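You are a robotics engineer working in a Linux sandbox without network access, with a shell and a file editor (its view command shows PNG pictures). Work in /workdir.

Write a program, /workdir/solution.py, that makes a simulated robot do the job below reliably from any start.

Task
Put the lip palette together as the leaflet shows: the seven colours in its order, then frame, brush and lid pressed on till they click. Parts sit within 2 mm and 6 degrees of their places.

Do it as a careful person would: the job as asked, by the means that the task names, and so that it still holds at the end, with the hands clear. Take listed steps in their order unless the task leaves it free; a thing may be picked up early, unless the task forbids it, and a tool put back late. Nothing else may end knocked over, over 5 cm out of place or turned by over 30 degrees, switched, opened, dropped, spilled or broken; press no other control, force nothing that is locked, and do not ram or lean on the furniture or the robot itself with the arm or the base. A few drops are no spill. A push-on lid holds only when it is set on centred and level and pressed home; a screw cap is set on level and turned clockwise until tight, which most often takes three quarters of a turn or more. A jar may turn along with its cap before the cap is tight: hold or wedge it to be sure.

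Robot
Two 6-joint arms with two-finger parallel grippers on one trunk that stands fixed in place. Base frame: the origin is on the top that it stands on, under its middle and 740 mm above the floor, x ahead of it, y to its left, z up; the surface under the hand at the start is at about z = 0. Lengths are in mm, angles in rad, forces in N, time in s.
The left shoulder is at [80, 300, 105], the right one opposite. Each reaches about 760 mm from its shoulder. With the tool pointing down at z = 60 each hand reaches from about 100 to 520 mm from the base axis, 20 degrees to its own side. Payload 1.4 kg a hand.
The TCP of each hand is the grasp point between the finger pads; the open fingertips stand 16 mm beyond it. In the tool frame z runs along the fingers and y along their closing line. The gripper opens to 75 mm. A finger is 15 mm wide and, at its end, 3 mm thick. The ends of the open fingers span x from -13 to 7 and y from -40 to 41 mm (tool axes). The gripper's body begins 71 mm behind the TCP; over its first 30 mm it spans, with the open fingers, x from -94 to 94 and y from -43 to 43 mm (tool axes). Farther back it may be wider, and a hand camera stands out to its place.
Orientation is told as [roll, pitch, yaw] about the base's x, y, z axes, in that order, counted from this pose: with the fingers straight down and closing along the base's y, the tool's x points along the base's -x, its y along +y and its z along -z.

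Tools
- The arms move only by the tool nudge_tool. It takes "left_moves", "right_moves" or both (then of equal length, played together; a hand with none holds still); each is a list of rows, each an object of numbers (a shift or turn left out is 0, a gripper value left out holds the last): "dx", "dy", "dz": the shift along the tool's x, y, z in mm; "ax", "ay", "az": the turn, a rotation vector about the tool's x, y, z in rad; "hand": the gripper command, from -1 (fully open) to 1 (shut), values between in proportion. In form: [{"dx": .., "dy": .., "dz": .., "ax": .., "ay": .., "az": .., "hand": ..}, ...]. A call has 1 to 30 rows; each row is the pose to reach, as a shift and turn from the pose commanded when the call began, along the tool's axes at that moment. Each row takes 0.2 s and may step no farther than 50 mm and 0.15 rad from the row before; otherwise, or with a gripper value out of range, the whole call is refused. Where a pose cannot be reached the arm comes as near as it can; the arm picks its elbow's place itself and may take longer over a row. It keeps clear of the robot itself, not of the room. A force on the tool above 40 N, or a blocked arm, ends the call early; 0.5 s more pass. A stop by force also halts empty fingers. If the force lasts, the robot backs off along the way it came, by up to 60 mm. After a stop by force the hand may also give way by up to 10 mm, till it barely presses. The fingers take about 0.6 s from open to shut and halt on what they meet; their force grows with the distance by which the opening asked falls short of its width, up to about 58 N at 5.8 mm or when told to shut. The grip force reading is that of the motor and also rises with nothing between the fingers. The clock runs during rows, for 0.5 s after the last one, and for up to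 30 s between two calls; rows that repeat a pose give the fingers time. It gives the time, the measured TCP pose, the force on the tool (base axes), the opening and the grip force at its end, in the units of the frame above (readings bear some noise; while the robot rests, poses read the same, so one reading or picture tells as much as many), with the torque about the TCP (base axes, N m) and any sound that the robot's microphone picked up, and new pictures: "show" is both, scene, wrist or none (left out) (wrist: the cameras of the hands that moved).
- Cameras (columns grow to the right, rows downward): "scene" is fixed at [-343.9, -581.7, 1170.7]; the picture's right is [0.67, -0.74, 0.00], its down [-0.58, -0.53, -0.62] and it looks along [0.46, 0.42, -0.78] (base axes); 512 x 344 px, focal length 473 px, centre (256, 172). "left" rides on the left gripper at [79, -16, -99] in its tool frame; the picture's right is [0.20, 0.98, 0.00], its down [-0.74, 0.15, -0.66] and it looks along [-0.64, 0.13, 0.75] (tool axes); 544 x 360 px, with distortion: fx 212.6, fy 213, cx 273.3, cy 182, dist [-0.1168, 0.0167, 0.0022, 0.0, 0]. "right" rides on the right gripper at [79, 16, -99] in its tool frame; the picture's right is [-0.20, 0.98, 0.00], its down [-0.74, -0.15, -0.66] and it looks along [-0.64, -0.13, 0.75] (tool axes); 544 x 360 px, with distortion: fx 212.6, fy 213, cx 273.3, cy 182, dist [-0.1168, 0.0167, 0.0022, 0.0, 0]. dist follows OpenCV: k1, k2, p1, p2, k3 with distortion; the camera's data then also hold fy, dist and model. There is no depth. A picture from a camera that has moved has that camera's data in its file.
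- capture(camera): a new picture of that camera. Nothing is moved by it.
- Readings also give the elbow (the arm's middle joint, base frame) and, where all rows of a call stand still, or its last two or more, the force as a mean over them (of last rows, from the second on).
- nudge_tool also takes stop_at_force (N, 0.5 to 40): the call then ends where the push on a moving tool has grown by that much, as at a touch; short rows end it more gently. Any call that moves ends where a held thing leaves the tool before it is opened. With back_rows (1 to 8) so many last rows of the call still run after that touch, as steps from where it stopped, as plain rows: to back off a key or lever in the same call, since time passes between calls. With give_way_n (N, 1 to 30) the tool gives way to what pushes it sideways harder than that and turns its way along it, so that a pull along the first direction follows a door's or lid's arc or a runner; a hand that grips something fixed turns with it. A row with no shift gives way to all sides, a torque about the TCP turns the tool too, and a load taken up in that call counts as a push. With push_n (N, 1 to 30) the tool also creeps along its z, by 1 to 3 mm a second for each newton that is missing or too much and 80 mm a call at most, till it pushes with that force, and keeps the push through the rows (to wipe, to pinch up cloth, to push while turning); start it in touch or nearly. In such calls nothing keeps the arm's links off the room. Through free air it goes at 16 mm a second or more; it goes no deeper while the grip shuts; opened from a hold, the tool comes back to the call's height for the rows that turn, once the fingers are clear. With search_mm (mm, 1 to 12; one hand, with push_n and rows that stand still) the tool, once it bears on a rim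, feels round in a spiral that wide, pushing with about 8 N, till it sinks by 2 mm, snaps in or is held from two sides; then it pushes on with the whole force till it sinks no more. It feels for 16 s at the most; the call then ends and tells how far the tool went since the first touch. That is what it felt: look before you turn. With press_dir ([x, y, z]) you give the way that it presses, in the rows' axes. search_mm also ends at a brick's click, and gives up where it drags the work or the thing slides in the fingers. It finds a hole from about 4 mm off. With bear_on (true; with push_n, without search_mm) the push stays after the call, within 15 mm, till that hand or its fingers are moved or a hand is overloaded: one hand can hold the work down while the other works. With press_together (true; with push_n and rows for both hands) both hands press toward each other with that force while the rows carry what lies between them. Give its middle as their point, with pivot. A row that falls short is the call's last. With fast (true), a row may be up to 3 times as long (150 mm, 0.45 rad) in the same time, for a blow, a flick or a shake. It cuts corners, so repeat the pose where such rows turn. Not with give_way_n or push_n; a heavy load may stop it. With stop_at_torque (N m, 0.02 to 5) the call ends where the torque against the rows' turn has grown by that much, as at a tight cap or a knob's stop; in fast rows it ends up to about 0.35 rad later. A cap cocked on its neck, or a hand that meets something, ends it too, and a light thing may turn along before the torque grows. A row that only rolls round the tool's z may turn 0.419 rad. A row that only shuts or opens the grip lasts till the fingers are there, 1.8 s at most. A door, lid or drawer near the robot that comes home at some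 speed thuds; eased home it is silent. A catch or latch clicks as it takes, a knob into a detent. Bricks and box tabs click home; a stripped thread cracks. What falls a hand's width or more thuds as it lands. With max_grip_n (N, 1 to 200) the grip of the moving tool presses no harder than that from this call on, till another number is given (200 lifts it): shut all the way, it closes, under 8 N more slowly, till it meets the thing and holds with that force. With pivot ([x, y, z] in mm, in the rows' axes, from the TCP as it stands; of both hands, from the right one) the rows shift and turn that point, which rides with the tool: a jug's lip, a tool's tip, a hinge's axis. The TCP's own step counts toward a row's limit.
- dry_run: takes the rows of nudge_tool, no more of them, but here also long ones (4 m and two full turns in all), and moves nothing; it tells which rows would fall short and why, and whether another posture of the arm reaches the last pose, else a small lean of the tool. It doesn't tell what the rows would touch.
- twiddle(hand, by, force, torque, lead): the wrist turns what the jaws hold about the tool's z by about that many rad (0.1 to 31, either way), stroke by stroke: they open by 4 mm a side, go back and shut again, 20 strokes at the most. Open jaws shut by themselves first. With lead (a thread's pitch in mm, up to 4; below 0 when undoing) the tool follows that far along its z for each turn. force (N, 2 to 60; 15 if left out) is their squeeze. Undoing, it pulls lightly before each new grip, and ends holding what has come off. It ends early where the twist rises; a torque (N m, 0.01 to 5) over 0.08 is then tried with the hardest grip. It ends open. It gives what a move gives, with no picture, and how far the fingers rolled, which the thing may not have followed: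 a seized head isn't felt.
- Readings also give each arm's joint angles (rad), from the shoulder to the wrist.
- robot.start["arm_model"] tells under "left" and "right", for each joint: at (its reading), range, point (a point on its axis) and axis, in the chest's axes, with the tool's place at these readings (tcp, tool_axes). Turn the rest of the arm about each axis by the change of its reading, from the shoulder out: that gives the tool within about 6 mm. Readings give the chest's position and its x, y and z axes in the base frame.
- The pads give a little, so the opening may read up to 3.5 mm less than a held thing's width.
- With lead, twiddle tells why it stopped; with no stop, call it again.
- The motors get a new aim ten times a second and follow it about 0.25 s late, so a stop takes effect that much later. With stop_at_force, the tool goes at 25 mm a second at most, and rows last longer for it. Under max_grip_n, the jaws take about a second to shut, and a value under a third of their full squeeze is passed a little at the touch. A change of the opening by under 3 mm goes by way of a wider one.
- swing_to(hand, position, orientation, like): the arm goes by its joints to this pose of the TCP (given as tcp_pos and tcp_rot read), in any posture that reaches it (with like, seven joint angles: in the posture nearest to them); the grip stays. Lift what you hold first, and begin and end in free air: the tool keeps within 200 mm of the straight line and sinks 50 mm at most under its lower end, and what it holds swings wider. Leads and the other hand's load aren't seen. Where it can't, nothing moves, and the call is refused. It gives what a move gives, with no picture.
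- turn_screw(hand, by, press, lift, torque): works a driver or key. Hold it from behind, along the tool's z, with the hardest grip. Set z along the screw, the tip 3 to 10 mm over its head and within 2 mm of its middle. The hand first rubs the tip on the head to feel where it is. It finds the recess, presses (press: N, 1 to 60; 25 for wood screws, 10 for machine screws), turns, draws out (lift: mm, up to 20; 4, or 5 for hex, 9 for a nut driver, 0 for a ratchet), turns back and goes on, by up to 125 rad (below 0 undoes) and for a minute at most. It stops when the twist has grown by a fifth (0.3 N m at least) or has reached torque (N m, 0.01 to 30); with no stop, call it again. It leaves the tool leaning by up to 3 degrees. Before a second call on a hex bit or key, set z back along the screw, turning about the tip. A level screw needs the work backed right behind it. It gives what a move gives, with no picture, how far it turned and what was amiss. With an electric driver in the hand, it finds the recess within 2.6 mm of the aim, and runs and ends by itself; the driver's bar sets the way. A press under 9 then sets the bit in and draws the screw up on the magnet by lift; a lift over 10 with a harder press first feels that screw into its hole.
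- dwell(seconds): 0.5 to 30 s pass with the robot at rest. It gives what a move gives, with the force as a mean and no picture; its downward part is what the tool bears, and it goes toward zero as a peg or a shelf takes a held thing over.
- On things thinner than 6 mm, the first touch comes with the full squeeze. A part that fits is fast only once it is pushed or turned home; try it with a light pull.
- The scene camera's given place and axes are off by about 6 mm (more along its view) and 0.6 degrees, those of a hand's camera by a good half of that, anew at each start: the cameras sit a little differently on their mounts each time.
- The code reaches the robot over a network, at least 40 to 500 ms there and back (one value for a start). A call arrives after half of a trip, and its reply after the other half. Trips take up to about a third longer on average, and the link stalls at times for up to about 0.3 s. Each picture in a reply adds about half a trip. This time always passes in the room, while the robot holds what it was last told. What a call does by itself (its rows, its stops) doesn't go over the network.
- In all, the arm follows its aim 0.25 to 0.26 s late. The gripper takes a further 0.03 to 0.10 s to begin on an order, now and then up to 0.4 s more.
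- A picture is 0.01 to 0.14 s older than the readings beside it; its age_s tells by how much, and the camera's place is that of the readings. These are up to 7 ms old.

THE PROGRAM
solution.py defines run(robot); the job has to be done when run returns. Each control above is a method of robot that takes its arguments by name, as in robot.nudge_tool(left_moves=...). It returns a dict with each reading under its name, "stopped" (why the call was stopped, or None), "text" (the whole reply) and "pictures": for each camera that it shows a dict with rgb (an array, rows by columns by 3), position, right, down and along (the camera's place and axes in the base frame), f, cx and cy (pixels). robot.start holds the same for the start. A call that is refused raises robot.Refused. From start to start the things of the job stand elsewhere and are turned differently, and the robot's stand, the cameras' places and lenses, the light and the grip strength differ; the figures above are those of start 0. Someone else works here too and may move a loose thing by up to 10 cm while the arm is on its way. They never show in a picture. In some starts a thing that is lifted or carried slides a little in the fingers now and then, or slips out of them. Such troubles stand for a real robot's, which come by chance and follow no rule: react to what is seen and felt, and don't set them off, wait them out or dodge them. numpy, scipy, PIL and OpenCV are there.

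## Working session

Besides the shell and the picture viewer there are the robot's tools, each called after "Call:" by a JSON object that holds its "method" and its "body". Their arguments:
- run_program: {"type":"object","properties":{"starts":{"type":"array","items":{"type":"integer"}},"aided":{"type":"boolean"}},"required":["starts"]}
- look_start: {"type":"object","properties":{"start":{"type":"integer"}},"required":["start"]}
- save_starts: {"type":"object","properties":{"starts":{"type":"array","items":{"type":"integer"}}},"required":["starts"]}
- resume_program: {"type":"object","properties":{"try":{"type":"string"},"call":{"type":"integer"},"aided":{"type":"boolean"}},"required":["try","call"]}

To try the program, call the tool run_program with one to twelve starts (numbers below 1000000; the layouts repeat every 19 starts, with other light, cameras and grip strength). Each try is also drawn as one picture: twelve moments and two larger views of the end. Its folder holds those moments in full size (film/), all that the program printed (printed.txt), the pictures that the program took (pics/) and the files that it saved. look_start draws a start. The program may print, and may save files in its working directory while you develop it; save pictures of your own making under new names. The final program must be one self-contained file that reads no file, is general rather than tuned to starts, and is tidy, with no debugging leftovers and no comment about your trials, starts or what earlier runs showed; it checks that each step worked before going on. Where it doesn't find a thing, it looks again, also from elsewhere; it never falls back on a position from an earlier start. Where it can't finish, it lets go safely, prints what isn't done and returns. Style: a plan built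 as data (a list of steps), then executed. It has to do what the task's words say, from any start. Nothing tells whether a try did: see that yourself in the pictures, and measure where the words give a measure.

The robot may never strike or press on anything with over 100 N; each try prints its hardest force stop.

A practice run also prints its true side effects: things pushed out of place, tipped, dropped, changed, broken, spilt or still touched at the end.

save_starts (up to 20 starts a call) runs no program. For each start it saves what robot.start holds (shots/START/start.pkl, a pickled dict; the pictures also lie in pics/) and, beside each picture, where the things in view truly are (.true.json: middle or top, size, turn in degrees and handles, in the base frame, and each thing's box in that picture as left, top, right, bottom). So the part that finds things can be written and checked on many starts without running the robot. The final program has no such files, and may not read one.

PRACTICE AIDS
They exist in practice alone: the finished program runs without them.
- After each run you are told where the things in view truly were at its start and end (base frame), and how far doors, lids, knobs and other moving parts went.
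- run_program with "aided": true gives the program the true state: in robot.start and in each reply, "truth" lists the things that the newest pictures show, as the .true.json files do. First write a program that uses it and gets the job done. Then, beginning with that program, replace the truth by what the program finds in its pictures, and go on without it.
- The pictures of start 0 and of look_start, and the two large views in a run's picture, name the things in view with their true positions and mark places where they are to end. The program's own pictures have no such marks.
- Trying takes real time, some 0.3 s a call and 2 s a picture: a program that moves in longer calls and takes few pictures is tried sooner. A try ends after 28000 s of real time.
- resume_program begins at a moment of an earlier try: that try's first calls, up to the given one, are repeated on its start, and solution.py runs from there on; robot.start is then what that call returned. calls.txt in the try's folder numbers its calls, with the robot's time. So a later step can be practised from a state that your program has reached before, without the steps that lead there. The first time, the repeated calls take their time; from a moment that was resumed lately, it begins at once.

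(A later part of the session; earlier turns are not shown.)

```bash
cd /workdir && cat src/00_head.py src/10_shapes.py src/20_view.py
```

```text
"""Puts the lip palette together: seven colour pans, then frame, brush and lid.

The arms' readings are off by millimetres and degrees, so everything is measured with the hand
cameras: edge models of the parts are fitted to the pictures, and one Kalman filter keeps the
parts' poses together with the errors of both arms. Lengths are in mm, angles in rad.
"""
import re
from collections import namedtuple
from contextlib import suppress
from functools import partial
from itertools import chain, islice, product, starmap

import cv2
import numpy as np
from scipy.ndimage import gaussian_filter1d
from scipy.optimize import linear_sum_assignment
from scipy.spatial.transform import Rotation


# ---------------------------------------------------------------- geometry

TOOL_DOWN = np.diag([-1.0, 1.0, -1.0])


def turn(vector):
    return cv2.Rodrigues(np.asarray(vector, float))[0]


def turn_vector(matrix):
    return Rotation.from_matrix(matrix).as_rotvec()


def pose(rotation=None, position=(0, 0, 0)):
    result = np.eye(4)
    if rotation is not None:
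        result[:3, :3] = rotation
    result[:3, 3] = position
    return result


def flat(x=0.0, y=0.0, z=0.0, yaw=0.0):
    return pose(turn([0, 0, yaw]), (x, y, z))


def either_way(x, y, z):
    return np.array([flat(x, y, z, yaw) for yaw in (0, np.pi)])


def tool_pose(x, y, z, yaw=0.0, pitch=0.0):
    return flat(x, y, z, yaw) @ pose(turn([0, pitch, 0]) @ TOOL_DOWN)


def raised(frame, height):
    return flat(z=height) @ frame


def backed(tool, height):
    """The tool's pose drawn back along its fingers till it is that much higher."""
    return tool @ flat(z=height / tool[2, 2])


def inverse(frame):
    return pose(frame[:3, :3].T, -frame[:3, :3].T @ frame[:3, 3])


def apply(frame, points):
    return np.asarray(points, float) @ frame[:3, :3].T + frame[:3, 3]


def shifted(frame, step):
    """The frame after a small shift and turn (six numbers) along its own axes."""
    return frame @ pose(turn(step[3:]), step[:3])


def step_between(first, second):
    relative = inverse(first) @ second
    return np.r_[relative[:3, 3], turn_vector(relative[:3, :3])]


def adjoint(frame):
    """Carries small steps from the frame's own axes into those of its parent."""
    rotation, (x, y, z) = frame[:3, :3], frame[:3, 3]
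    result = np.zeros((6, 6))
    result[:3, :3] = result[3:, 3:] = rotation
    result[:3, 3:] = np.array([[0, -z, y], [z, 0, -x], [-y, x, 0]]) @ rotation
    return result


def yaw_of(frame):
    return np.arctan2(frame[1, 0], frame[0, 0])


def tilt_of(frame):
    return np.arccos(np.clip(frame[2, 2], -1, 1))


def wrap(angle, period=2 * np.pi):
    return (angle + period / 2) % period - period / 2


def unit(vectors):
    return vectors / np.maximum(np.linalg.norm(vectors, axis=-1, keepdims=True), 1e-9)


def grid(xs, ys, z=0.0):
    return np.stack(np.broadcast_arrays(*np.meshgrid(xs, ys), z), -1)


def box_distance(points, low, high):
    """Distance of points from a box; below zero inside it."""
    beyond = np.maximum(np.asarray(low) - points, points - np.asarray(high))
    return np.linalg.norm(np.maximum(beyond, 0), axis=-1) + np.minimum(beyond.max(-1), 0)
# ---------------------------------------------------------------- edge models

# What changes across an edge, going outward, in the channels (light, red, blue) of a View.
ANY, LIGHTER, DARKER, LESS_RED, LESS_PINK = (0, 0, 0), (1, 0, 0), (-1, 0, 0), (0, -1, 0), (0, -1, -1)
ALWAYS = (0, 0, 0)
WELL_PITCH, WELL_Y = 27.0, 6.0
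TRAY_FLOOR = 5.0
PAGE = pose(turn([np.radians(63), 0, 0]))


class Shape:
    """A thing as points on its edges, with boxes for its bulk. Its z is 0 at its foot.

    Its mistakes are the steps by which a match of its sketch may be off. To be taken as found,
    the least share of its edges has to show (by a margin more, if a search is to end early on
    it), and its reddish points have to look so.
    """

    def __init__(self, half, height, contrast=0.12, span=1.5, blur=0.01, noise=(0.25, 0.004),
                 scale_doubt=0.003):
        self.half, self.height = np.array(half, float), height
        self.contrast, self.span, self.blur = contrast, span, blur
        self.noise, self.scale_doubt, self.measured = noise, scale_doubt, np.ones(6)
        self.solids, self.rows, self.outline_only, self.in_hand = [], [], False, self
        self.mistakes, self.yaw_doubt, self.reddish = [flat()], 0.04, None
        self.least, self.margin = 0.52, 0.0
        self.bulk = [(np.r_[-self.half, 0], np.r_[self.half, height])]

    def line(self, start, end, outward, count, change, facing=ALWAYS, also=ALWAYS, radius=0):
        """Adds an edge. It is seen where the eye is on the plus side of facing and of also."""
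        start, end = np.array(start, float), np.array(end, float)
        for share in (np.arange(count) + 0.7) / (count + 0.4):
            self.rows.append(np.r_[start + share * (end - start), unit(end - start), outward,
                                   change, facing, also, radius])

    def rectangle(self, xs, ys, z, counts, change, side=0):
        """Adds a level rectangle; side 1 keeps the sides toward the eye, -1 those away from it."""
        for sign, x, y in zip((-1, 1), xs, ys):
            along_x, along_y = np.array([0, sign, 0]), np.array([sign, 0, 0])
            self.line((xs[0], y, z), (xs[1], y, z), along_x, counts[0], change, side * along_x)
            self.line((x, ys[0], z), (x, ys[1], z), along_y, counts[1], change, side * along_y)

    def outline(self, half, low, high, counts, change, corners=0):
        """Adds the outline of an upright block."""
        xs, ys = (-half[0], half[0]), (-half[1], half[1])
        self.rectangle(xs, ys, low, counts, change, 1)
        self.rectangle(xs, ys, high, counts, change, -1)
        for x, y, side in product((-1, 1), (-1, 1), (-1, 1)) if corners else ():
            corner = (x * half[0], y * half[1])
            self.line((*corner, low), (*corner, high), (x, y, 0), corners, change,
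                      (side * x, 0, 0), (0, -side * y, 0))

    def end_sketch(self, z, degrees=(0, 180)):
        """Takes the edges so far, flat at that height, as the sketch that is sought at these yaws."""
        rows = np.array([row for row in self.rows if row[12:15] @ row[6:9] >= 0 and not row[15:18].any()])
        self.sketch, self.sketch_height, self.yaws = rows[:, [0, 1, 6, 7]], z, np.radians(np.arange(*degrees, 4))

    def block(self, half, low, high, middle=(0, 0)):
        self.solids.append((np.r_[np.subtract(middle, half), low], np.r_[np.add(middle, half), high]))

    def covers(self, frame):
        """Whether the origin of a frame, given in the shape's axes, lies over its foot."""
        low, high = self.bulk[0]
        return box_distance(frame[:2, 3], low[:2], high[:2]) < 2

    def finish(self):
        rows = np.array(self.rows)
        self.points, self.along, self.outward, self.change, self.facing, self.also = (
            rows[:, i:i + 3] for i in range(0, 18, 3))
        self.radius = rows[:, 18]
        return self


def well_x(index):
    return (index - 3) * WELL_PITCH


def case_shape(filled=()):
    """The open case, with pans in these wells."""
    shape = Shape((102, 29), 19 if filled else 9)
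    shape.outline((102, 29), 2, 4.1, (20, 6), LIGHTER)
    shape.end_sketch(5)
    shape.rectangle((-97.8, 97.8), (-25, 25), 9, (20, 6), DARKER)
    shape.rectangle((-92, 92), (-22, -14), 9, (24, 3), LESS_RED)
    for well, x in enumerate(map(well_x, range(7))):
        if well in filled:
            shape.rectangle((x - 8.6, x + 8.6), (WELL_Y - 12.6, WELL_Y + 12.6), 19, (3, 6), ANY, -1)
            shape.block((11.5, 15.5), 9, 14.5, (x, WELL_Y))
            shape.block((8.4, 12.4), 14, 18.4, (x, WELL_Y))
        else:
            shape.rectangle((x - 12.7, x + 12.7), (-10.85, 22.35), 9.5, (3, 4), LIGHTER, 1)
            shape.rectangle((x - 12.7, x + 12.7), (-10.85, 22.35), 8.5, (3, 4), LIGHTER, -1)
    shape.block((97.5, 24.8), 0, 8)
    shape.bulk = [((-102, -29, 0), (102, 29, 4)), *shape.solids]
    shape.mistakes.append(flat(yaw=np.pi))
    shape.least = 0.41
    return shape.finish()


def pan_shape(held=False):
    """A pan shows its rim only from close by; a held one needs it, as its outline meets other pans."""
    shape = Shape((11, 15), 14, noise=(0.35, 0.03), scale_doubt=0.15)
    shape.outline((10.7, 14.75), 1.7, 9.5, (7, 9), ANY, 3)
    shape.end_sketch(13)
    shape.rectangle((-8.6, 8.6), (-12.6, 12.6), 14, (7, 9), ANY, -1)
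    shape.block((10.5, 14.55), 2.5, 9)
    shape.block((8.4, 12.4), 9, 13.4)
    if held:
        shape.rectangle((-7.5, 7.5), (-11.5, 11.5), 14.2, (5, 9), ANY)
    else:
        shape.outline_only, shape.in_hand = True, pan_shape(True)
    shape.mistakes, shape.yaw_doubt = [flat(yaw=third * np.pi / 3) for third in range(3)], 0.3
    shape.margin = 0.12
    return shape.finish()


def frame_shape():
    shape = Shape((102, 29), 20, noise=(0.3, 0.008))
    shape.outline((102, 29), 0, 9.2, (20, 6), ANY)
    shape.end_sketch(6)
    shape.rectangle((-102, 102), (-29, 29), 9.2, (10, 3), ANY, 1)
    shape.rectangle((-98.7, 98.7), (-26.5, 26.5), 13.2, (12, 4), ANY)
    for x in map(well_x, range(7)):
        shape.rectangle((x - 10.3, x + 10.3), (-8.8, 20.9), 13.2, (3, 4), ANY, 1)
        shape.rectangle((x - 10.4, x + 10.4), (-8, 21.5), 9.2, (3, 4), ANY, -1)
    shape.block((98.6, 26.4), 0.1, 8.7)
    shape.reddish = grid(well_x(np.arange(6) + 0.5), np.linspace(-8, 22, 6), 13.2)
    shape.mistakes.append(flat(yaw=np.pi))
    return shape.finish()


def framed_case_shape():
    shape = Shape((102, 29), 28)
    shape.outline((102, 29), 5, 14.2, (20, 6), ANY)
    shape.end_sketch(10)
    shape.rectangle((-98.7, 98.7), (-26.5, 26.5), 18.2, (8, 4), ANY, 1)
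    for x in map(well_x, range(7)):
        shape.rectangle((x - 10.3, x + 10.3), (-8.8, 20.9), 18.2, (4, 5), LIGHTER)
    shape.block((98.6, 26.4), 0, 17.5)
    clips = [((x - 4, -24, 0), (x + 4, -11, 25)) for x in (-35, 35)]
    shape.bulk = [((-102, -29, 0), (102, 29, 14)), *shape.solids, *clips]
    shape.mistakes.append(flat(yaw=np.pi))
    shape.least = 0.43
    return shape.finish()


def lid_shape():
    shape = Shape((102, 29), 17, contrast=0.02, span=4, blur=1, noise=(0.5, 0.01))
    shape.outline((102.1, 29.15), 0.4, 16.5, (24, 20), LESS_PINK, 2)
    shape.end_sketch(8)
    shape.least, shape.margin = 0.56, 0.07
    return shape.finish()


def brush_shape(held=False):
    """Of a held brush only the near end shows, and that does not tell its height or slope."""
    shape = Shape((75, 4), 4, noise=(0.3, 0.004), scale_doubt=0.01)
    for side in (-1, 1):
        shape.line((-42, 0, 0), (42, 0, 0), (0, side, 0), 14, LIGHTER, radius=side * 3.52)
        shape.line((side * 49.8, -0.5, 2.8), (side * 49.8, 0.5, 2.8), (side, 0, 0), 3, LIGHTER)
    shape.end_sketch(0)
    for side in (-1, 1):
        for end in (-1, 1):
            shape.line((end * 53, 0, 0), (end * 69, 0, 0), (0, side, 0), 5, ANY, radius=side * 2.7)
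        shape.line((side * 74.7, -0.5, 0), (side * 74.7, 0.5, 0), (side, 0, 0), 3, ANY)
    if held:
        shape.measured[2:5] = 0
    else:
        shape.in_hand = brush_shape(True)
    shape.bulk = [((-75, -4, -4), (75, 4, 4))]
    shape.reddish, shape.least = grid(np.r_[-69:-52:3, 54:71:3], [0]), 0.62
    return shape.finish()


def tray_shape():
    shape = Shape((120, 120), 9, contrast=0.07, span=3, noise=(0.8, 0.004))
    shape.outline((120.6, 120.6), 4, 8, (16, 16), LESS_RED)
    shape.end_sketch(6, (0, 90))
    shape.bulk = [((-120, -120, 0), (120, 120, 1))]
    for low, high in ((-121, -116), (116, 121)):
        shape.bulk += [((low, -121, 0), (high, 121, 8)), ((-121, low, 0), (121, high, 8))]
    return shape.finish()


def leaflet_shape():
    shape = Shape((210, 0), 265, contrast=0.04, span=3, noise=(1.0, 0.01), scale_doubt=0.01)
    shape.line((-205, 0, 2), (205, 0, 2), (0, -1, 0), 40, LESS_RED)
    shape.end_sketch(2, (-130, -50))
    for side in (-1, 1):
        shape.line(*apply(PAGE, [(210 * side, 2, 0), (210 * side, 110, 0)]), (side, 0, 0), 12, LESS_RED)
    shape.mistakes = [flat(x) for x in range(-160, 161, 40)]
    shape.bulk = [((-218, 0.55 * z - 8, 0), (218, 200, z + 15)) for z in range(0, 270, 15)]
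    return shape.finish()


# Corners of the finger on the camera's side and of the other: tool x, out from the pad, tool z.
FINGER_CORNERS = np.array([
    [[6.2, 2.8, 15.4], [6.2, 7.6, -12.1], [6.1, 25.3, -54.1], [6.1, 25.3, -60.0],
     [1.4, -0.4, 21.4], [-56.8, 2.4, -44.1]],
    [[6.8, 2.0, 14.9], [6.9, 6.7, -12.5], [6.5, 22.5, -49.2], [4.6, 24.5, -65.8],
     [1.8, -1.2, 19.8], [-50.6, 2.0, -35.0]]])


def finger_corners(camera_side, width):
    return [np.c_[corners[:, 0], side * (corners[:, 1] + width / 2), corners[:, 2]]
            for corners, side in zip(FINGER_CORNERS, (camera_side, -camera_side))]


def finger_shape(camera_side, width):
    shape = Shape((0, 0), 0, noise=(0.15, 0.002))
    for corners, side in zip(finger_corners(camera_side, width), (camera_side, -camera_side)):
        tip, knee, shoulder, top, inner_tip, root = corners
        for start, end, count in ((tip, knee, 7), (knee, shoulder, 12), (shoulder, top, 2)):
            shape.line(start, end, (0, side, 0), count, LIGHTER)
        start, end = (inner_tip + share * (root - inner_tip) for share in (0.1, 0.8))
        shape.line(start, end, (0, -side, 0), 12, LIGHTER)
    return shape.finish()


COLOURS = {"purple": (79, 38, 83), "red": (137, 30, 31), "pink": (168, 89, 108), "gold": (135, 97, 31),
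           "orange": (164, 81, 42), "brown": (72, 41, 29), "beige": (149, 112, 85)}
TRAYS = ("first tray", "second tray")
SHAPES = {"case": case_shape(), "frame": frame_shape(), "lid": lid_shape(), "brush": brush_shape(),
          "leaflet": leaflet_shape(), **dict.fromkeys(TRAYS, tray_shape()), **dict.fromkeys(COLOURS, pan_shape())}
FRAMED_CASE = framed_case_shape()
# ---------------------------------------------------------------- pictures

TABLE_GREEN = (106, 112, 94)
Edges = namedtuple("Edges", "slopes offsets strengths")
Fit = namedtuple("Fit", "pose step covariance quality count merit")


def sample(image, pixels):
    grid = pixels.reshape(-1, pixels.shape[-2], 2).astype(np.float32)
    values = cv2.remap(image, grid, None, cv2.INTER_LINEAR, borderMode=cv2.BORDER_REPLICATE)
    return values.reshape(pixels.shape[:-1] + image.shape[2:])


def behind(points, eye, low, high, start=0):
    """Which points the box hides from the eye; with a start below 0, also those in front of it."""
    rays = eye - points + 1e-9
    first, second = (low - points) / rays, (high - points) / rays
    leaves = np.minimum(np.maximum(first, second).min(-1), 1)
    return leaves > np.maximum(np.minimum(first, second).max(-1), start) + 1e-3


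def table_colour(rgb):
    """The colour of the green table: that of the least red among the lit parts of the picture."""
    small = cv2.resize(rgb, None, fx=0.25, fy=0.25, interpolation=cv2.INTER_AREA).reshape(-1, 3) + 1
    small = small[small.mean(1) > 0.6 * np.median(small.mean(1))]
    redness = small[:, 0] / small[:, 1]
    return np.median(small[redness <= np.percentile(redness, 15)], 0)


def edge_width(light):
    """How wide a picture's edges are, in pixels, told by how little more blur flattens them."""
    soft = cv2.GaussianBlur(light, (0, 0), 1.5)
    slopes = [np.hypot(*np.gradient(image)) for image in (light, soft)]
    steep, flattened = (cv2.dilate(slope, np.ones((3, 3))) for slope in slopes)
    crests = slopes[1] > np.maximum(0.9 * flattened, 0.15 * soft + 0.001)
    return 1.5 / np.sqrt(max(np.median(steep[crests] / flattened[crests]) ** 2 - 1, 1)) if crests.any() else 0


def sharpened(rgb):
    """Takes out what blur a lens has beyond that of a good one (Richardson and Lucy's method)."""
    sharp = light = (rgb / 255 + 0.02) ** 2.2
    blur = partial(cv2.GaussianBlur, ksize=(0, 0), sigmaX=np.sqrt(max(edge_width(light.mean(-1)) ** 2 - 0.46, 0.01)))
    for _ in range(15):
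        sharp = sharp * blur(light / blur(sharp))
    return (sharp ** (1 / 2.2) - 0.02).clip(0, 1) * 255


def tints(rgb):
    """Colours as light, red and blue."""
    red, green, blue = np.moveaxis(np.log(rgb + 12), -1, 0)
    return np.stack([np.sqrt(rgb.mean(-1)) / 4, 3 * (red - green), 1.5 * (blue - green)], -1)


class View:
    """One picture of a hand camera, with the arm's readings at that moment."""

    def __init__(self, picture, arm, joints, width):
        self.arm, self.joints, self.width = arm, joints, width
        self.focal = np.array([picture["f"], picture.get("fy", picture["f"])])
        self.centre = np.array([picture["cx"], picture["cy"]])
        self.distortion = np.array(picture.get("dist", np.zeros(5)))
        rgb = sharpened(np.asarray(picture["rgb"], np.float32))
        self.size = np.array(rgb.shape[1::-1])
        self.rgb = (rgb * (TABLE_GREEN / table_colour(rgb))).astype(np.float32)
        self.channels = tints(cv2.GaussianBlur(self.rgb, (0, 0), 0.6))
        self.channels[..., 0] = tints(self.rgb)[..., 0]
        self.hidden = np.zeros(rgb.shape[:2], np.float32)
        self.seen, self.missed = set(), set()

    def project(self, points):
        depth = np.maximum(points[..., 2], 1e-3)
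        x, y = np.clip(points[..., 0] / depth, -9, 9), np.clip(points[..., 1] / depth, -9, 9)
        k1, k2, p1, p2, k3 = self.distortion
        square = x * x + y * y
        gain = 1 + square * (k1 + square * (k2 + square * k3))
        return self.centre + self.focal * np.stack(
            [x * gain + 2 * p1 * x * y + p2 * (square + 2 * x * x),
             y * gain + p1 * (square + 2 * y * y) + 2 * p2 * x * y], -1)

    def shows(self, pixels):
        inside = ((pixels > 3) & (pixels < self.size - 4)).all(-1)
        return inside & (sample(self.hidden, np.clip(pixels, 0, 4000)) < 0.1)

    def colours(self, frame, points):
        """The tints at a frame's points, the frame given in the camera's axes, and which of them show."""
        points = apply(frame, points)
        pixels = self.project(points)
        return sample(self.channels, pixels), self.shows(pixels) & (points[..., 2] > 20)

    def hide_gripper(self, tool):
        """Masks fingers and body, given the tool's pose in the camera's axes."""
        side, half = self.arm.camera_side, self.width / 2
        solids = [list(product((-60, 8), (-half - 26, half + 26), (-72, -95))),
                  list(product((-60, 8), (-side * (half + 24), side * (45 - half)), (-64, -95)))]
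        for tip, knee, shoulder, top, _, root in finger_corners(side, self.width):
            heel = tip - (7, 2.5 * np.sign(tip[1]), -0.5)
            solids += [[tip, knee, root, heel], [knee, shoulder, top, root, top - (0, 0, 25), root - (0, 0, 25)]]
        for corners in solids:
            outline = np.concatenate([np.linspace(*ends, 6) for ends in product(apply(tool, corners), repeat=2)])
            cv2.fillConvexPoly(self.hidden, cv2.convexHull(self.project(outline).round().astype(np.int32)), 1.0)
        self.hidden[int(self.size[1] * 0.84):, 90:-90] = 1
        self.hidden = cv2.dilate(self.hidden, np.ones((5, 5)))

    def edge_points(self, shape, frame, blockers=()):
        """The shape's edge points in its own axes, their pixels, and which of them can be seen."""
        eye = inverse(frame)[:3, 3]
        rays = eye - shape.points
        points = shape.points + shape.radius[:, None] * unit(np.cross(rays, shape.along))
        pixels = self.project(apply(frame, points))
        seen = ((rays * shape.facing).sum(1) >= 0) & ((rays * shape.also).sum(1) >= 0)
        seen &= self.shows(pixels)
        for low, high in shape.solids:
            seen &= ~behind(points, eye, low, high, -1 if shape.outline_only else 0)
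        for place, low, high in blockers:
            back = inverse(place)
            seen &= ~behind(apply(back @ frame, points), back[:3, 3], low, high)
        return points, pixels, seen

    def edges(self, shape, frame, reach, blockers):
        """Seeks edges across each of the shape's edge points, up to reach pixels away."""
        points, pixels, seen = self.edge_points(shape, frame, blockers)
        if seen.sum() < 8:
            return None
        points, pixels, change = points[seen], pixels[seen], shape.change[seen]
        rates = np.stack([(self.project(apply(frame, points + 0.05 * axis)) - pixels) / 0.05
                          for axis in np.eye(3)], -1)
        along = unit(np.einsum("nij,nj->ni", rates, shape.along[seen]))
        across = along[:, ::-1] * (-1, 1)
        outward = np.where(shape.radius[seen, None] != 0, points - shape.points[seen], shape.outward[seen])
        across *= np.sign(np.einsum("ni,nij,nj->n", across, rates, outward))[:, None]
        slopes = np.einsum("ni,nij->nj", across, rates)
        steps = np.arange(-reach - 1, reach + 1.01, 0.5)
        line = pixels[:, None] + across[:, None] * steps[:, None]
        spread = np.arange(-shape.span, shape.span + 0.1)
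        profile = sum(sample(self.channels, line + along[:, None] * k) for k in spread) / len(spread)
        rise = gaussian_filter1d(profile[:, 2:] - profile[:, :-2], 2 * shape.blur, axis=1)
        response = np.where(change.any(1)[:, None], (rise * change[:, None]).sum(2),
                            np.linalg.norm(rise, axis=2))
        before, here, after = response[:, :-2], response[:, 1:-1], response[:, 2:]
        offsets = steps[2:-2] + 0.25 * (before - after) / np.minimum(before + after - 2 * here, -1e-6)
        peaks = np.where((here >= before) & (here > after) & self.shows(line[:, 2:-2]), here, 0).clip(0)
        best = np.argsort(-peaks, 1)[:, :int(2 + reach / 3)]
        peaks, offsets = (np.take_along_axis(values, best, 1) for values in (peaks, offsets))
        strengths = peaks ** 2 / (peaks ** 2 + shape.contrast ** 2 + (0.25 * peaks[:, :1]) ** 2)
        slopes = np.c_[slopes, np.cross(points, slopes)] * shape.measured
        return Edges(slopes, np.where(peaks > 0, offsets, 0), strengths)

    def locate(self, shape, guess, covariance, blockers=(), starts=40):
        """Fits the shape near a guess of its pose in the camera's axes. Gives a Fit or None."""
        first = self.edges(shape, guess, 2, blockers)
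        if first is None:
            return None
        prior = np.linalg.inv(covariance)
        spread = np.sqrt(np.einsum("ni,ij,nj->n", first.slopes, covariance, first.slopes))
        spread = np.percentile(spread, 80)
        found = self.edges(shape, guess, int(np.clip(2.5 * spread + 2, 3, 26)), blockers)
        random = np.random.default_rng(0).standard_normal((starts * 12, 6))
        steps = np.r_[np.zeros((1, 6)), 1.2 * random @ np.linalg.cholesky(covariance).T]
        blur = np.clip(spread / 3, 1, 3)
        steps = steps[np.argsort(-settle(found, steps, prior, 0, blur)[1])[:starts]]
        for width in np.geomspace(blur, 0.7, 6):
            steps, merits = settle(found, steps, prior, 0, width, True)
        chosen = []
        for step in steps[np.argsort(-merits)]:
            if len(chosen) < 3 and all(np.std(found.slopes @ (step - other)) > 1 for other in chosen):
                chosen.append(step)
        fits = [self.polish(shape, guess, step, prior, blockers) for step in chosen]
        return max(filter(None, fits), key=lambda fit: fit.merit, default=None)

    def polish(self, shape, guess, step, prior, blockers):
        frame = shifted(guess, step)
        for reach, widths in ((5, (1.6, 1.2, 1.0)), (3, (0.9, 0.7, 0.6)), (2, (0.6, 0.5))):
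            found = self.edges(shape, frame, reach, blockers)
            if found is None:
                return None
            mean, steps = step_between(frame, guess), np.zeros((1, 6))
            for width in widths:
                steps, _ = settle(found, steps, prior, mean, width, True)
            frame = shifted(frame, steps[0])
        misses = found.offsets - (found.slopes @ steps[0])[:, None]
        likely = found.strengths * np.exp(-misses ** 2 / (2 * 0.7 ** 2))
        weights = likely / (likely.sum(1, keepdims=True) + 0.15)
        information = found.slopes.T @ (found.slopes * weights.sum(1)[:, None])
        covariance = np.linalg.inv(information + np.diag([1e-4] * 3 + [1.0] * 3))
        rest = covariance @ found.slopes.T @ (weights * misses).sum(1)
        middle = np.array([0, 0, shape.height / 2])
        ray = inverse(frame)[:3, 3] - middle
        nod = 2 * np.cross(unit(ray), (0, 0, 1))
        resizing = shape.scale_doubt * np.array([np.r_[ray, 0, 0, 0], np.r_[np.cross(middle, nod), nod]])
        covariance = covariance + np.diag(np.repeat(shape.noise, 3) ** 2) + resizing.T @ resizing
        away = step_between(guess, frame)
        hits = likely.max(1)
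        return Fit(frame, rest, covariance, hits.mean(), len(hits),
                   (hits - 0.3).sum() - 0.25 * min(away @ prior @ away, 40))


def settle(edges, steps, prior, mean, width, improve=False):
    """Rates pose steps by the edges near them; if asked, first draws each toward those edges."""
    misses = edges.offsets - (steps @ edges.slopes.T)[..., None]
    likely = edges.strengths * np.exp(-misses ** 2 / (2 * width ** 2))
    away = steps - mean
    merits = likely.max(2).sum(1) - 0.25 * np.einsum("hi,ij,hj->h", away, prior, away)
    if improve:
        weights = likely / (likely.sum(2, keepdims=True) + 0.15) / max(width, 1) ** 2
        normal = (edges.slopes.T * weights.sum(2)[:, None]) @ edges.slopes + prior
        pull = (weights * misses).sum(2) @ edges.slopes - away @ prior
        steps = steps + np.linalg.solve(normal, pull[..., None])[..., 0]
    return steps, merits
```

```bash
cd /workdir && cat src/25_search.py src/30_arm.py src/40_world.py
```

```text
# ---------------------------------------------------------------- searching a picture

Lead = namedtuple("Lead", "score view frame")
CELL = 3.3
# Glare adds white light to a colour; the more of it a reading needs, the less likely that reading is.
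GLARES, GLARE_COSTS = np.array([0, 0.06, 0.15, 0.3, 0.6, 1.2, 2.5]), np.array([0, 0.5, 1, 2, 3, 5, 7])
GLARE = np.array([120, 115, 108])


def colour_costs(tint, colours=COLOURS):
    """How badly tints match each of the pans' colours."""
    costs = {}
    for colour in colours:
        expected = tints((np.array(COLOURS[colour]) ** 2.2 + GLARES[:, None] * GLARE ** 2.2) ** (1 / 2.2))
        spread = (0.22, 0.11, 0.04) + np.abs(expected) @ np.array([[0, 0, 0], [0, 0.07, 0.02], [0, 0, 0.06]])
        misses = (tint[..., None, :] - expected) / spread
        costs[colour] = ((misses ** 2).sum(-1) + GLARE_COSTS).min(-1)
    return costs


def from_above(view, camera, height):
    """The picture as a map of the level at that height: its points, their tints, and which show."""
    middle = camera[:2, 3] + 90 * unit(camera[:2, 2])
    points = grid(*(np.arange(-280, 280, CELL) + centre for centre in middle), height)
    image, shown = view.colours(inverse(camera), points)
    shown &= np.linalg.norm(points[..., :2] - camera[:2, 3], axis=-1) < 2.2 * camera[2, 3]
    return points, cv2.GaussianBlur(image, (0, 0), 1.0), shown


def moved(padded, margin, offset):
    x, y = np.rint(offset).astype(int) + margin
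    return padded[y:padded.shape[0] - 2 * margin + y, x:padded.shape[1] - 2 * margin + x]


def sketch_scores(image, shown, shape):
    """For each place on the map, how well the shape's sketch matches there, and at which yaw."""
    slopes, change = 2.6 * np.array(np.gradient(image, axis=(1, 0))), shape.change[0]
    slopes = (slopes @ change)[None] if change.any() else np.moveaxis(slopes, -1, 0)
    slopes, shown = np.ascontiguousarray(slopes, np.float32), cv2.erode(shown.astype(np.float32), np.ones((5, 5)))
    margin = int(np.linalg.norm(shape.half) / CELL) + 4
    totals = np.zeros((len(shape.yaws),) + shown.shape, np.float32)
    for total, yaw in zip(totals, shape.yaws):
        rotation = turn([0, 0, yaw])[:2, :2].astype(np.float32)
        parts = [slopes[:, 0] * x + slopes[:, 1] * y for x, y in rotation.T]
        sizes = [np.sqrt((part ** 2).sum(0)) for part in parts]
        for axis, sign in product((0, 1), (-1, 1)):
            rise = (sign * parts[axis][0] if change.any() else sizes[axis]) - 0.7 * sizes[1 - axis]
            rise = np.maximum(rise, 0) ** 2
            hits = cv2.dilate(rise / (rise + (2 * shape.contrast) ** 2), np.ones((3, 3)))
            side = shape.sketch[shape.sketch[:, 2 + axis] == sign, :2]
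            hits = (hits - 0.3) * shown * (0.2, 0.3)[axis] / max(len(side), 1)
            hits = cv2.copyMakeBorder(hits, *[margin] * 4, cv2.BORDER_CONSTANT)
            for point in side:
                total += moved(hits, margin, rotation @ point / CELL)
    return totals.max(0), shape.yaws[totals.argmax(0)]


def spot_scores(image, shown, colour):
    """For each place on the map, how much it looks like a spot of a pan's size in that colour."""
    padded = cv2.copyMakeBorder(image, *[10] * 4, cv2.BORDER_REPLICATE)
    costs = np.full(shown.shape, 50.0, np.float32)
    hopeful = shown & (np.linalg.norm(image - tints(np.array(TABLE_GREEN)), axis=2) > 0.4)
    costs[hopeful] = colour_costs(image[hopeful], [colour])[colour].clip(0, 50)
    ring = [np.abs(image - moved(padded, 10, 9 * turn([0, 0, angle])[:2, 0])) @ (0.4, 1, 1.5)
            for angle in np.arange(12) * np.pi / 6]
    standing_out = np.minimum(np.sort(ring, 0)[3] / 0.5, 1)
    return cv2.GaussianBlur(standing_out * (1 - costs / 50), (0, 0), 1.5), np.zeros(shown.shape)


def leads(view, camera, thing, height, allowed):
    """The level poses at which a picture most likely shows the thing, each with its score."""
    points, image, shown = from_above(view, camera, height + thing.shape.sketch_height)
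    scores, yaws = (spot_scores(image, shown, thing.name) if thing.name in COLOURS
                    else sketch_scores(image, shown, thing.shape))
    summits = (scores >= cv2.dilate(scores, np.ones((7, 7)))) & (scores > 0.08)
    frames = [flat(*point[:2], height, yaw) for point, yaw in zip(points[summits], yaws[summits])]
    best = [i for i in np.argsort(-scores[summits]) if allowed(frames[i])][:3]
    return [Lead(scores[summits][i] * 0.7 ** rank, view, frames[i]) for rank, i in enumerate(best)]


def read_order(view, page):
    """The colours from left to right in the page's drawing from above, or None if not legible."""
    points = grid(np.arange(80, 216), np.arange(40, 101))
    image, shown = view.colours(page, points)
    light, sides = np.log(image[..., 0] + 0.1), []
    for size, outward, distance in (((3, 21), (1, 0), 45.7), ((81, 3), (0, 1), 13.2)):
        strips = cv2.copyMakeBorder(cv2.blur(light, size), *[50] * 4, cv2.BORDER_REPLICATE)
        for way in (np.array(outward), -np.array(outward)):
            sides.append(moved(strips, 50, way * (distance + 2)) - moved(strips, 50, way * (distance - 2)))
    inked = np.min(sides, 0) * cv2.erode(shown.astype(np.uint8), np.ones((33, 99)), borderValue=0)
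    row, column = np.unravel_index(inked.argmax(), inked.shape)
    if inked[row, column] < 0.06:
        return None
    columns = np.rint(column + 12.07 * np.arange(-3, 4)).astype(int)
    printed = np.array([image[row:row + 6, x - 1:x + 2].mean((0, 1)) for x in columns])
    printed, real = ((colours - colours.mean(0)) / colours.std(0)
                     for colours in (printed, tints(np.array(list(COLOURS.values())))))
    costs = ((printed[:, None] - real) ** 2).sum(2)
    order = costs.argmin(1)
    legible = len(set(order)) == len(COLOURS) and costs.min(1).max() < 0.5
    return [list(COLOURS)[index] for index in order] if legible else None
# ---------------------------------------------------------------- arms

JOINTS = [0, 1, 3, 4, 5, 6]


def read_pose(reading, name):
    rotation = Rotation.from_euler("xyz", reading[name + "_tcp_rot"]).as_matrix() @ TOOL_DOWN
    return pose(rotation, reading[name + "_tcp_pos"])


class Chain:
    """The kinematics of one arm as its motors tell them."""

    def __init__(self, start, name):
        model = start["arm_model"][name]
        chest = pose(np.array(start["chest axes"]).T, start["chest position"])
        self.name, self.side = name, 1 if name == "left" else -1
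        self.axes = unit(np.array(model["axis"])[JOINTS] @ chest[:3, :3].T)
        self.points = apply(chest, np.array(model["point"])[JOINTS])
        self.at, self.limits = np.array(model["at"])[JOINTS], np.array(model["range"])[JOINTS]
        axes = Rotation.from_matrix(np.array(model["tool_axes"]).T).as_matrix()
        self.tool = chest @ pose(axes, model["tcp"])
        picture = start["pictures"][name]
        axes = Rotation.from_matrix(np.array([picture[k] for k in ("right", "down", "along")]).T)
        self.mount = inverse(read_pose(start, name)) @ pose(axes.as_matrix(), picture["position"])
        self.camera_side = int(np.sign(self.mount[1, 3]))
        wrist = self.points[5] + self.axes[5] * (self.axes[5] @ (self.points[4] - self.points[5]))
        self.wrist = apply(inverse(self.tool), wrist)
        links = np.diff(np.r_[self.points[1:4], [wrist]], axis=0)
        radial = np.cross(self.axes[1], (0, 0, 1))
        self.links = links[:, 2] + 1j * (links @ radial)
        self.links *= np.exp(-1j * np.cumsum(self.at[1:4]))
        self.shoulder = self.points[1, 2] + 1j * ((self.points[1] - self.points[0]) @ radial)
        self.zero = np.zeros(6)
        self.zero = self.at - self.solve(self.tool)
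        self.limits[2, 0] = self.zero[2] - np.angle(self.links[1] / self.links[0]) + 0.1

    def forward(self, joints):
        """The tool's pose, and the base-frame step that a turn of each joint gives it."""
        frame, twists = np.eye(4), []
        for axis, point, angle in zip(self.axes, self.points, joints - self.at):
            now = frame[:3, :3] @ axis
            twists.append(np.r_[np.cross(apply(frame, point), now), now])
            rotation = turn(axis * angle)
            frame = frame @ pose(rotation, point - rotation @ point)
        return frame @ self.tool, np.array(twists).T

    def solve(self, frames):
        """Joint angles (elbow up) for one tool pose or many; NaN where the arm is too short."""
        x_axis, z_axis = frames[..., :3, 0], frames[..., :3, 2]
        wrist = frames[..., :3, :3] @ self.wrist + frames[..., :3, 3]
        away = wrist[..., :2] - self.points[0, :2]
        bearing = np.arctan2(away[..., 1], away[..., 0])
        normal = np.stack([-np.sin(bearing), np.cos(bearing), 0 * bearing], -1)
        swivel = unit(np.cross(z_axis, normal))
        pitch = np.pi + np.arctan2(-swivel[..., 2], (swivel[..., :2] * unit(away)).sum(-1))
        span = (wrist[..., 2] + 1j * np.linalg.norm(away, axis=-1) - self.shoulder
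                - self.links[2] * np.exp(1j * pitch))
        upper, fore = np.abs(self.links[:2])
        cosine = (np.abs(span) ** 2 - upper ** 2 - fore ** 2) / (2 * upper * fore)
        bend = np.arccos(np.where(np.abs(cosine) < 1, cosine, np.nan))
        shoulder = np.angle(span) - np.angle(upper + fore * np.exp(1j * bend)) - np.angle(self.links[0])
        elbow = bend - np.angle(self.links[1] / self.links[0])
        roll = np.arctan2((np.cross(swivel, -x_axis) * z_axis).sum(-1), -(swivel * x_axis).sum(-1))
        tilt = np.arccos(np.clip(-self.side * (z_axis * normal).sum(-1), -1, 1))
        return self.zero + np.stack([-self.side * bearing, shoulder, elbow, pitch - shoulder - elbow,
                                     tilt, -self.side * roll], -1)

    def slack(self, joints):
        """How far the joints are from the nearest end of their ranges; -1 where out of reach."""
        room = np.minimum(joints - self.limits[:, 0], self.limits[:, 1] - joints)
        return np.nan_to_num(room.min(-1), nan=-1.0)

    def read(self, reading):
        told = np.array(reading[self.name + "_joint angles"])[JOINTS]
        solved = self.solve(read_pose(reading, self.name))
        return (told + solved) / 2 if np.abs(told - solved).max() < 0.01 else told


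class Arm(Chain):
    """One arm with the joint angles that it was told to take and what it last read."""

    def __init__(self, start, name):
        super().__init__(start, name)
        self.aim, self.opening, self.astray, self.parked = self.read(start), 75.0, True, False
        self.note(start)

    def note(self, reading):
        self.joints, self.width = self.read(reading), reading[self.name + "_width"]
        self.force = np.array(reading[self.name + "_wrist_force"])

    def rows(self, path):
        told = self.forward(self.aim)[0]
        return [dict(zip(("dx", "dy", "dz", "ax", "ay", "az"),
                         step_between(told, self.forward(joints)[0]).tolist()),
                     hand=1 - self.opening / 37.5) for joints in path]
# ---------------------------------------------------------------- what is known of the world

# An arm's errors: base shift and tilt, joint offsets, joint gains, passing joint play, camera mount.
BASE, OFFSETS, GAINS, PLAY, MOUNT = (slice(i, i + 6) for i in range(0, 30, 6))
PLAY_SPREAD = np.array([0.004, 0.004, 0.004, 0.005, 0.005, 0.006])
ARM_SPREAD = np.r_[[15] * 3, [0.02] * 3, [0.045] * 6, [0.025] * 6, PLAY_SPREAD, 2, 2, 4.5, [0.004] * 3]


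class Thing:
    """A part and its pose: on the table, or in a hand (its parent is then the arm)."""

    def __init__(self, name, index):
        self.name, self.shape, self.slots = name, SHAPES[name], slice(index, index + 6)
        self.pose = self.parent = None
        self.failed_grips = []


class World:
    """Kalman filter over the errors of both arms and the poses of all things."""

    def __init__(self, arms):
        self.slots = {arm: slice(30 * i, 30 * i + 30) for i, arm in enumerate(arms)}
        self.errors = {arm: np.zeros(30) for arm in arms}
        self.joints = {arm: arm.at for arm in arms}
        self.things = {name: Thing(name, 30 * len(arms) + 6 * i) for i, name in enumerate(SHAPES)}
        spread = np.r_[np.tile(ARM_SPREAD, len(arms)), np.zeros(6 * len(SHAPES))]
        self.covariance, self.size = np.diag(spread ** 2), len(spread)
        for arm in arms:
            tool, rates = self.tool(arm, arm.at)
            self.update((adjoint(inverse(tool)) @ rates)[:3], np.zeros(3), np.eye(3) * 5.0 ** 2)

    def known(self):
        return [thing for thing in self.things.values() if thing.pose is not None]

    def tool(self, arm, joints):
        """The tool's true pose, and the base-frame step that each of the filter's numbers gives it."""
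        errors, away = self.errors[arm], joints - arm.at
        frame, twists = arm.forward(joints + errors[OFFSETS] + errors[GAINS] * away + errors[PLAY])
        foot = pose(None, arm.points[0])
        base = shifted(foot, errors[BASE]) @ inverse(foot)
        twists = adjoint(base) @ twists
        rates = np.zeros((6, self.size))
        rates[:, self.slots[arm]] = np.c_[adjoint(base @ foot), twists, twists * away, twists,
                                          np.zeros((6, 6))]
        return base @ frame, rates

    def joints_for(self, arm, frames):
        """The joint readings at which the tool truly has that pose, or each of these poses."""
        errors, foot = self.errors[arm], pose(None, arm.points[0])
        joints = arm.solve(foot @ inverse(shifted(foot, errors[BASE])) @ frames)
        return arm.at + (joints - arm.at - errors[OFFSETS] - errors[PLAY]) / (1 + errors[GAINS])

    def camera(self, arm, joints):
        tool, rates = self.tool(arm, joints)
        camera = tool @ shifted(arm.mount, self.errors[arm][MOUNT])
        rates[:, self.slots[arm]][:, MOUNT] = adjoint(camera)
        return camera, rates

    def holder(self, arm):
        return self.tool(arm, self.joints[arm]) if arm else (np.eye(4), np.zeros((6, self.size)))

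    def place(self, thing):
        frame, rates = self.holder(thing.parent)
        rates[:, thing.slots] = adjoint(frame @ thing.pose)
        return frame @ thing.pose, rates

    def where(self, thing):
        return self.place(thing)[0]

    def doubt(self, thing):
        """How unsure a thing's place is, sideways."""
        return np.sqrt(np.diag(self.covariance)[thing.slots][:2].max())

    def update(self, rates, misses, noise):
        spread = self.covariance @ rates.T
        gain = np.linalg.solve(rates @ spread + noise, spread.T).T
        change = gain @ misses
        self.covariance = self.covariance - gain @ spread.T
        self.covariance = (self.covariance + self.covariance.T) / 2
        for arm, slots in self.slots.items():
            self.errors[arm] = self.errors[arm] + change[slots]
        for thing in self.known():
            thing.pose = shifted(thing.pose, change[thing.slots])

    def moved(self, arm, joints):
        """Lets the joints' play fade with the way that the arm has gone."""
        kept = np.exp(-np.linalg.norm(joints - self.joints[arm]) / 0.8)
        slots = np.arange(self.size)[self.slots[arm]][PLAY]
        self.covariance[slots] *= kept
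        self.covariance[:, slots] *= kept
        self.covariance[slots, slots] += (1 - kept ** 2) * PLAY_SPREAD ** 2
        self.errors[arm][PLAY] *= kept
        self.joints[arm] = joints

    def put(self, thing, frame, spread, parent=None, rates=None):
        """Sets a thing's base-frame pose anew; rates tell how that pose hangs on other numbers."""
        holder, holder_rates = self.holder(parent)
        rows = np.zeros((6, self.size)) if rates is None else adjoint(inverse(frame)) @ (rates - holder_rates)
        cross = rows @ self.covariance
        self.covariance[thing.slots], self.covariance[:, thing.slots] = cross, cross.T
        self.covariance[thing.slots, thing.slots] = cross @ rows.T + np.diag(np.square(spread))
        thing.pose, thing.parent = inverse(holder) @ frame, parent

    def hand_over(self, thing, parent, spread):
        frame, rates = self.place(thing)
        self.put(thing, frame, spread, parent, rates)

    def gripped(self, thing, arm):
        """Takes in that the fingers have shut on the thing and set it square."""
        self.hand_over(thing, arm, [0.2] * 3 + [0.003] * 3)
        axis = max(np.r_[thing.pose[:3, :2].T, -thing.pose[:3, :2].T], key=lambda axis: axis[1])
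        self.loosen(thing, (0.3 + 15 * abs(axis[0]), 5, 0.3, 0.2, 0.015, 0.3 + abs(axis[0])), thing.pose)
        rates = adjoint(thing.pose) @ np.eye(self.size)[thing.slots]
        rates[:3] += np.cross(rates[3:].T, thing.pose[:3, 3]).T
        self.update(rates[[1, 3, 5]], np.array([-thing.pose[1, 3], -axis[2], np.arcsin(axis[0])]),
                    np.diag([0.4, 0.02, 0.02 + 0.1 * abs(axis[0])]) ** 2)

    def loosen(self, thing, spread, frame=np.eye(4)):
        """Makes a pose less sure, along the thing's own axes or those in which it stands as that frame."""
        back = adjoint(pose(frame[:3, :3].T))
        self.covariance[thing.slots, thing.slots] += back @ np.diag(np.square(spread)) @ back.T

    def rest(self, thing, height, spread):
        """Takes in that the thing lies level, with its foot at about that height."""
        frame, rates = self.place(thing)
        rates = adjoint(inverse(pose(None, frame[:3, 3]))) @ rates
        self.update(rates[2:5], np.array([height - frame[2, 3], frame[1, 2], -frame[0, 2]]),
                    np.diag([spread, 0.002, 0.002]) ** 2)

    def expect(self, view, place):
        """A place as the view's camera would have it: pose, rates in its own axes, covariance."""
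        (camera, camera_rates), (frame, rates) = self.camera(view.arm, view.joints), place
        rates = adjoint(inverse(frame)) @ (rates - camera_rates)
        return inverse(camera) @ frame, rates, rates @ self.covariance @ rates.T

    def take_in(self, view, place, fit):
        guess, rates, _ = self.expect(view, place)
        self.update(rates, step_between(guess, fit.pose) + fit.step, fit.covariance)

    def blockers(self, view, thing):
        """Boxes that may hide a thing, each with its pose in the camera's axes."""
        back = inverse(self.camera(view.arm, view.joints)[0])
        return [(back @ self.where(other), low - (2.5, 2.5, 0), high + 2.5)
                for other in self.known() if other is not thing for low, high in other.shape.solids]
```

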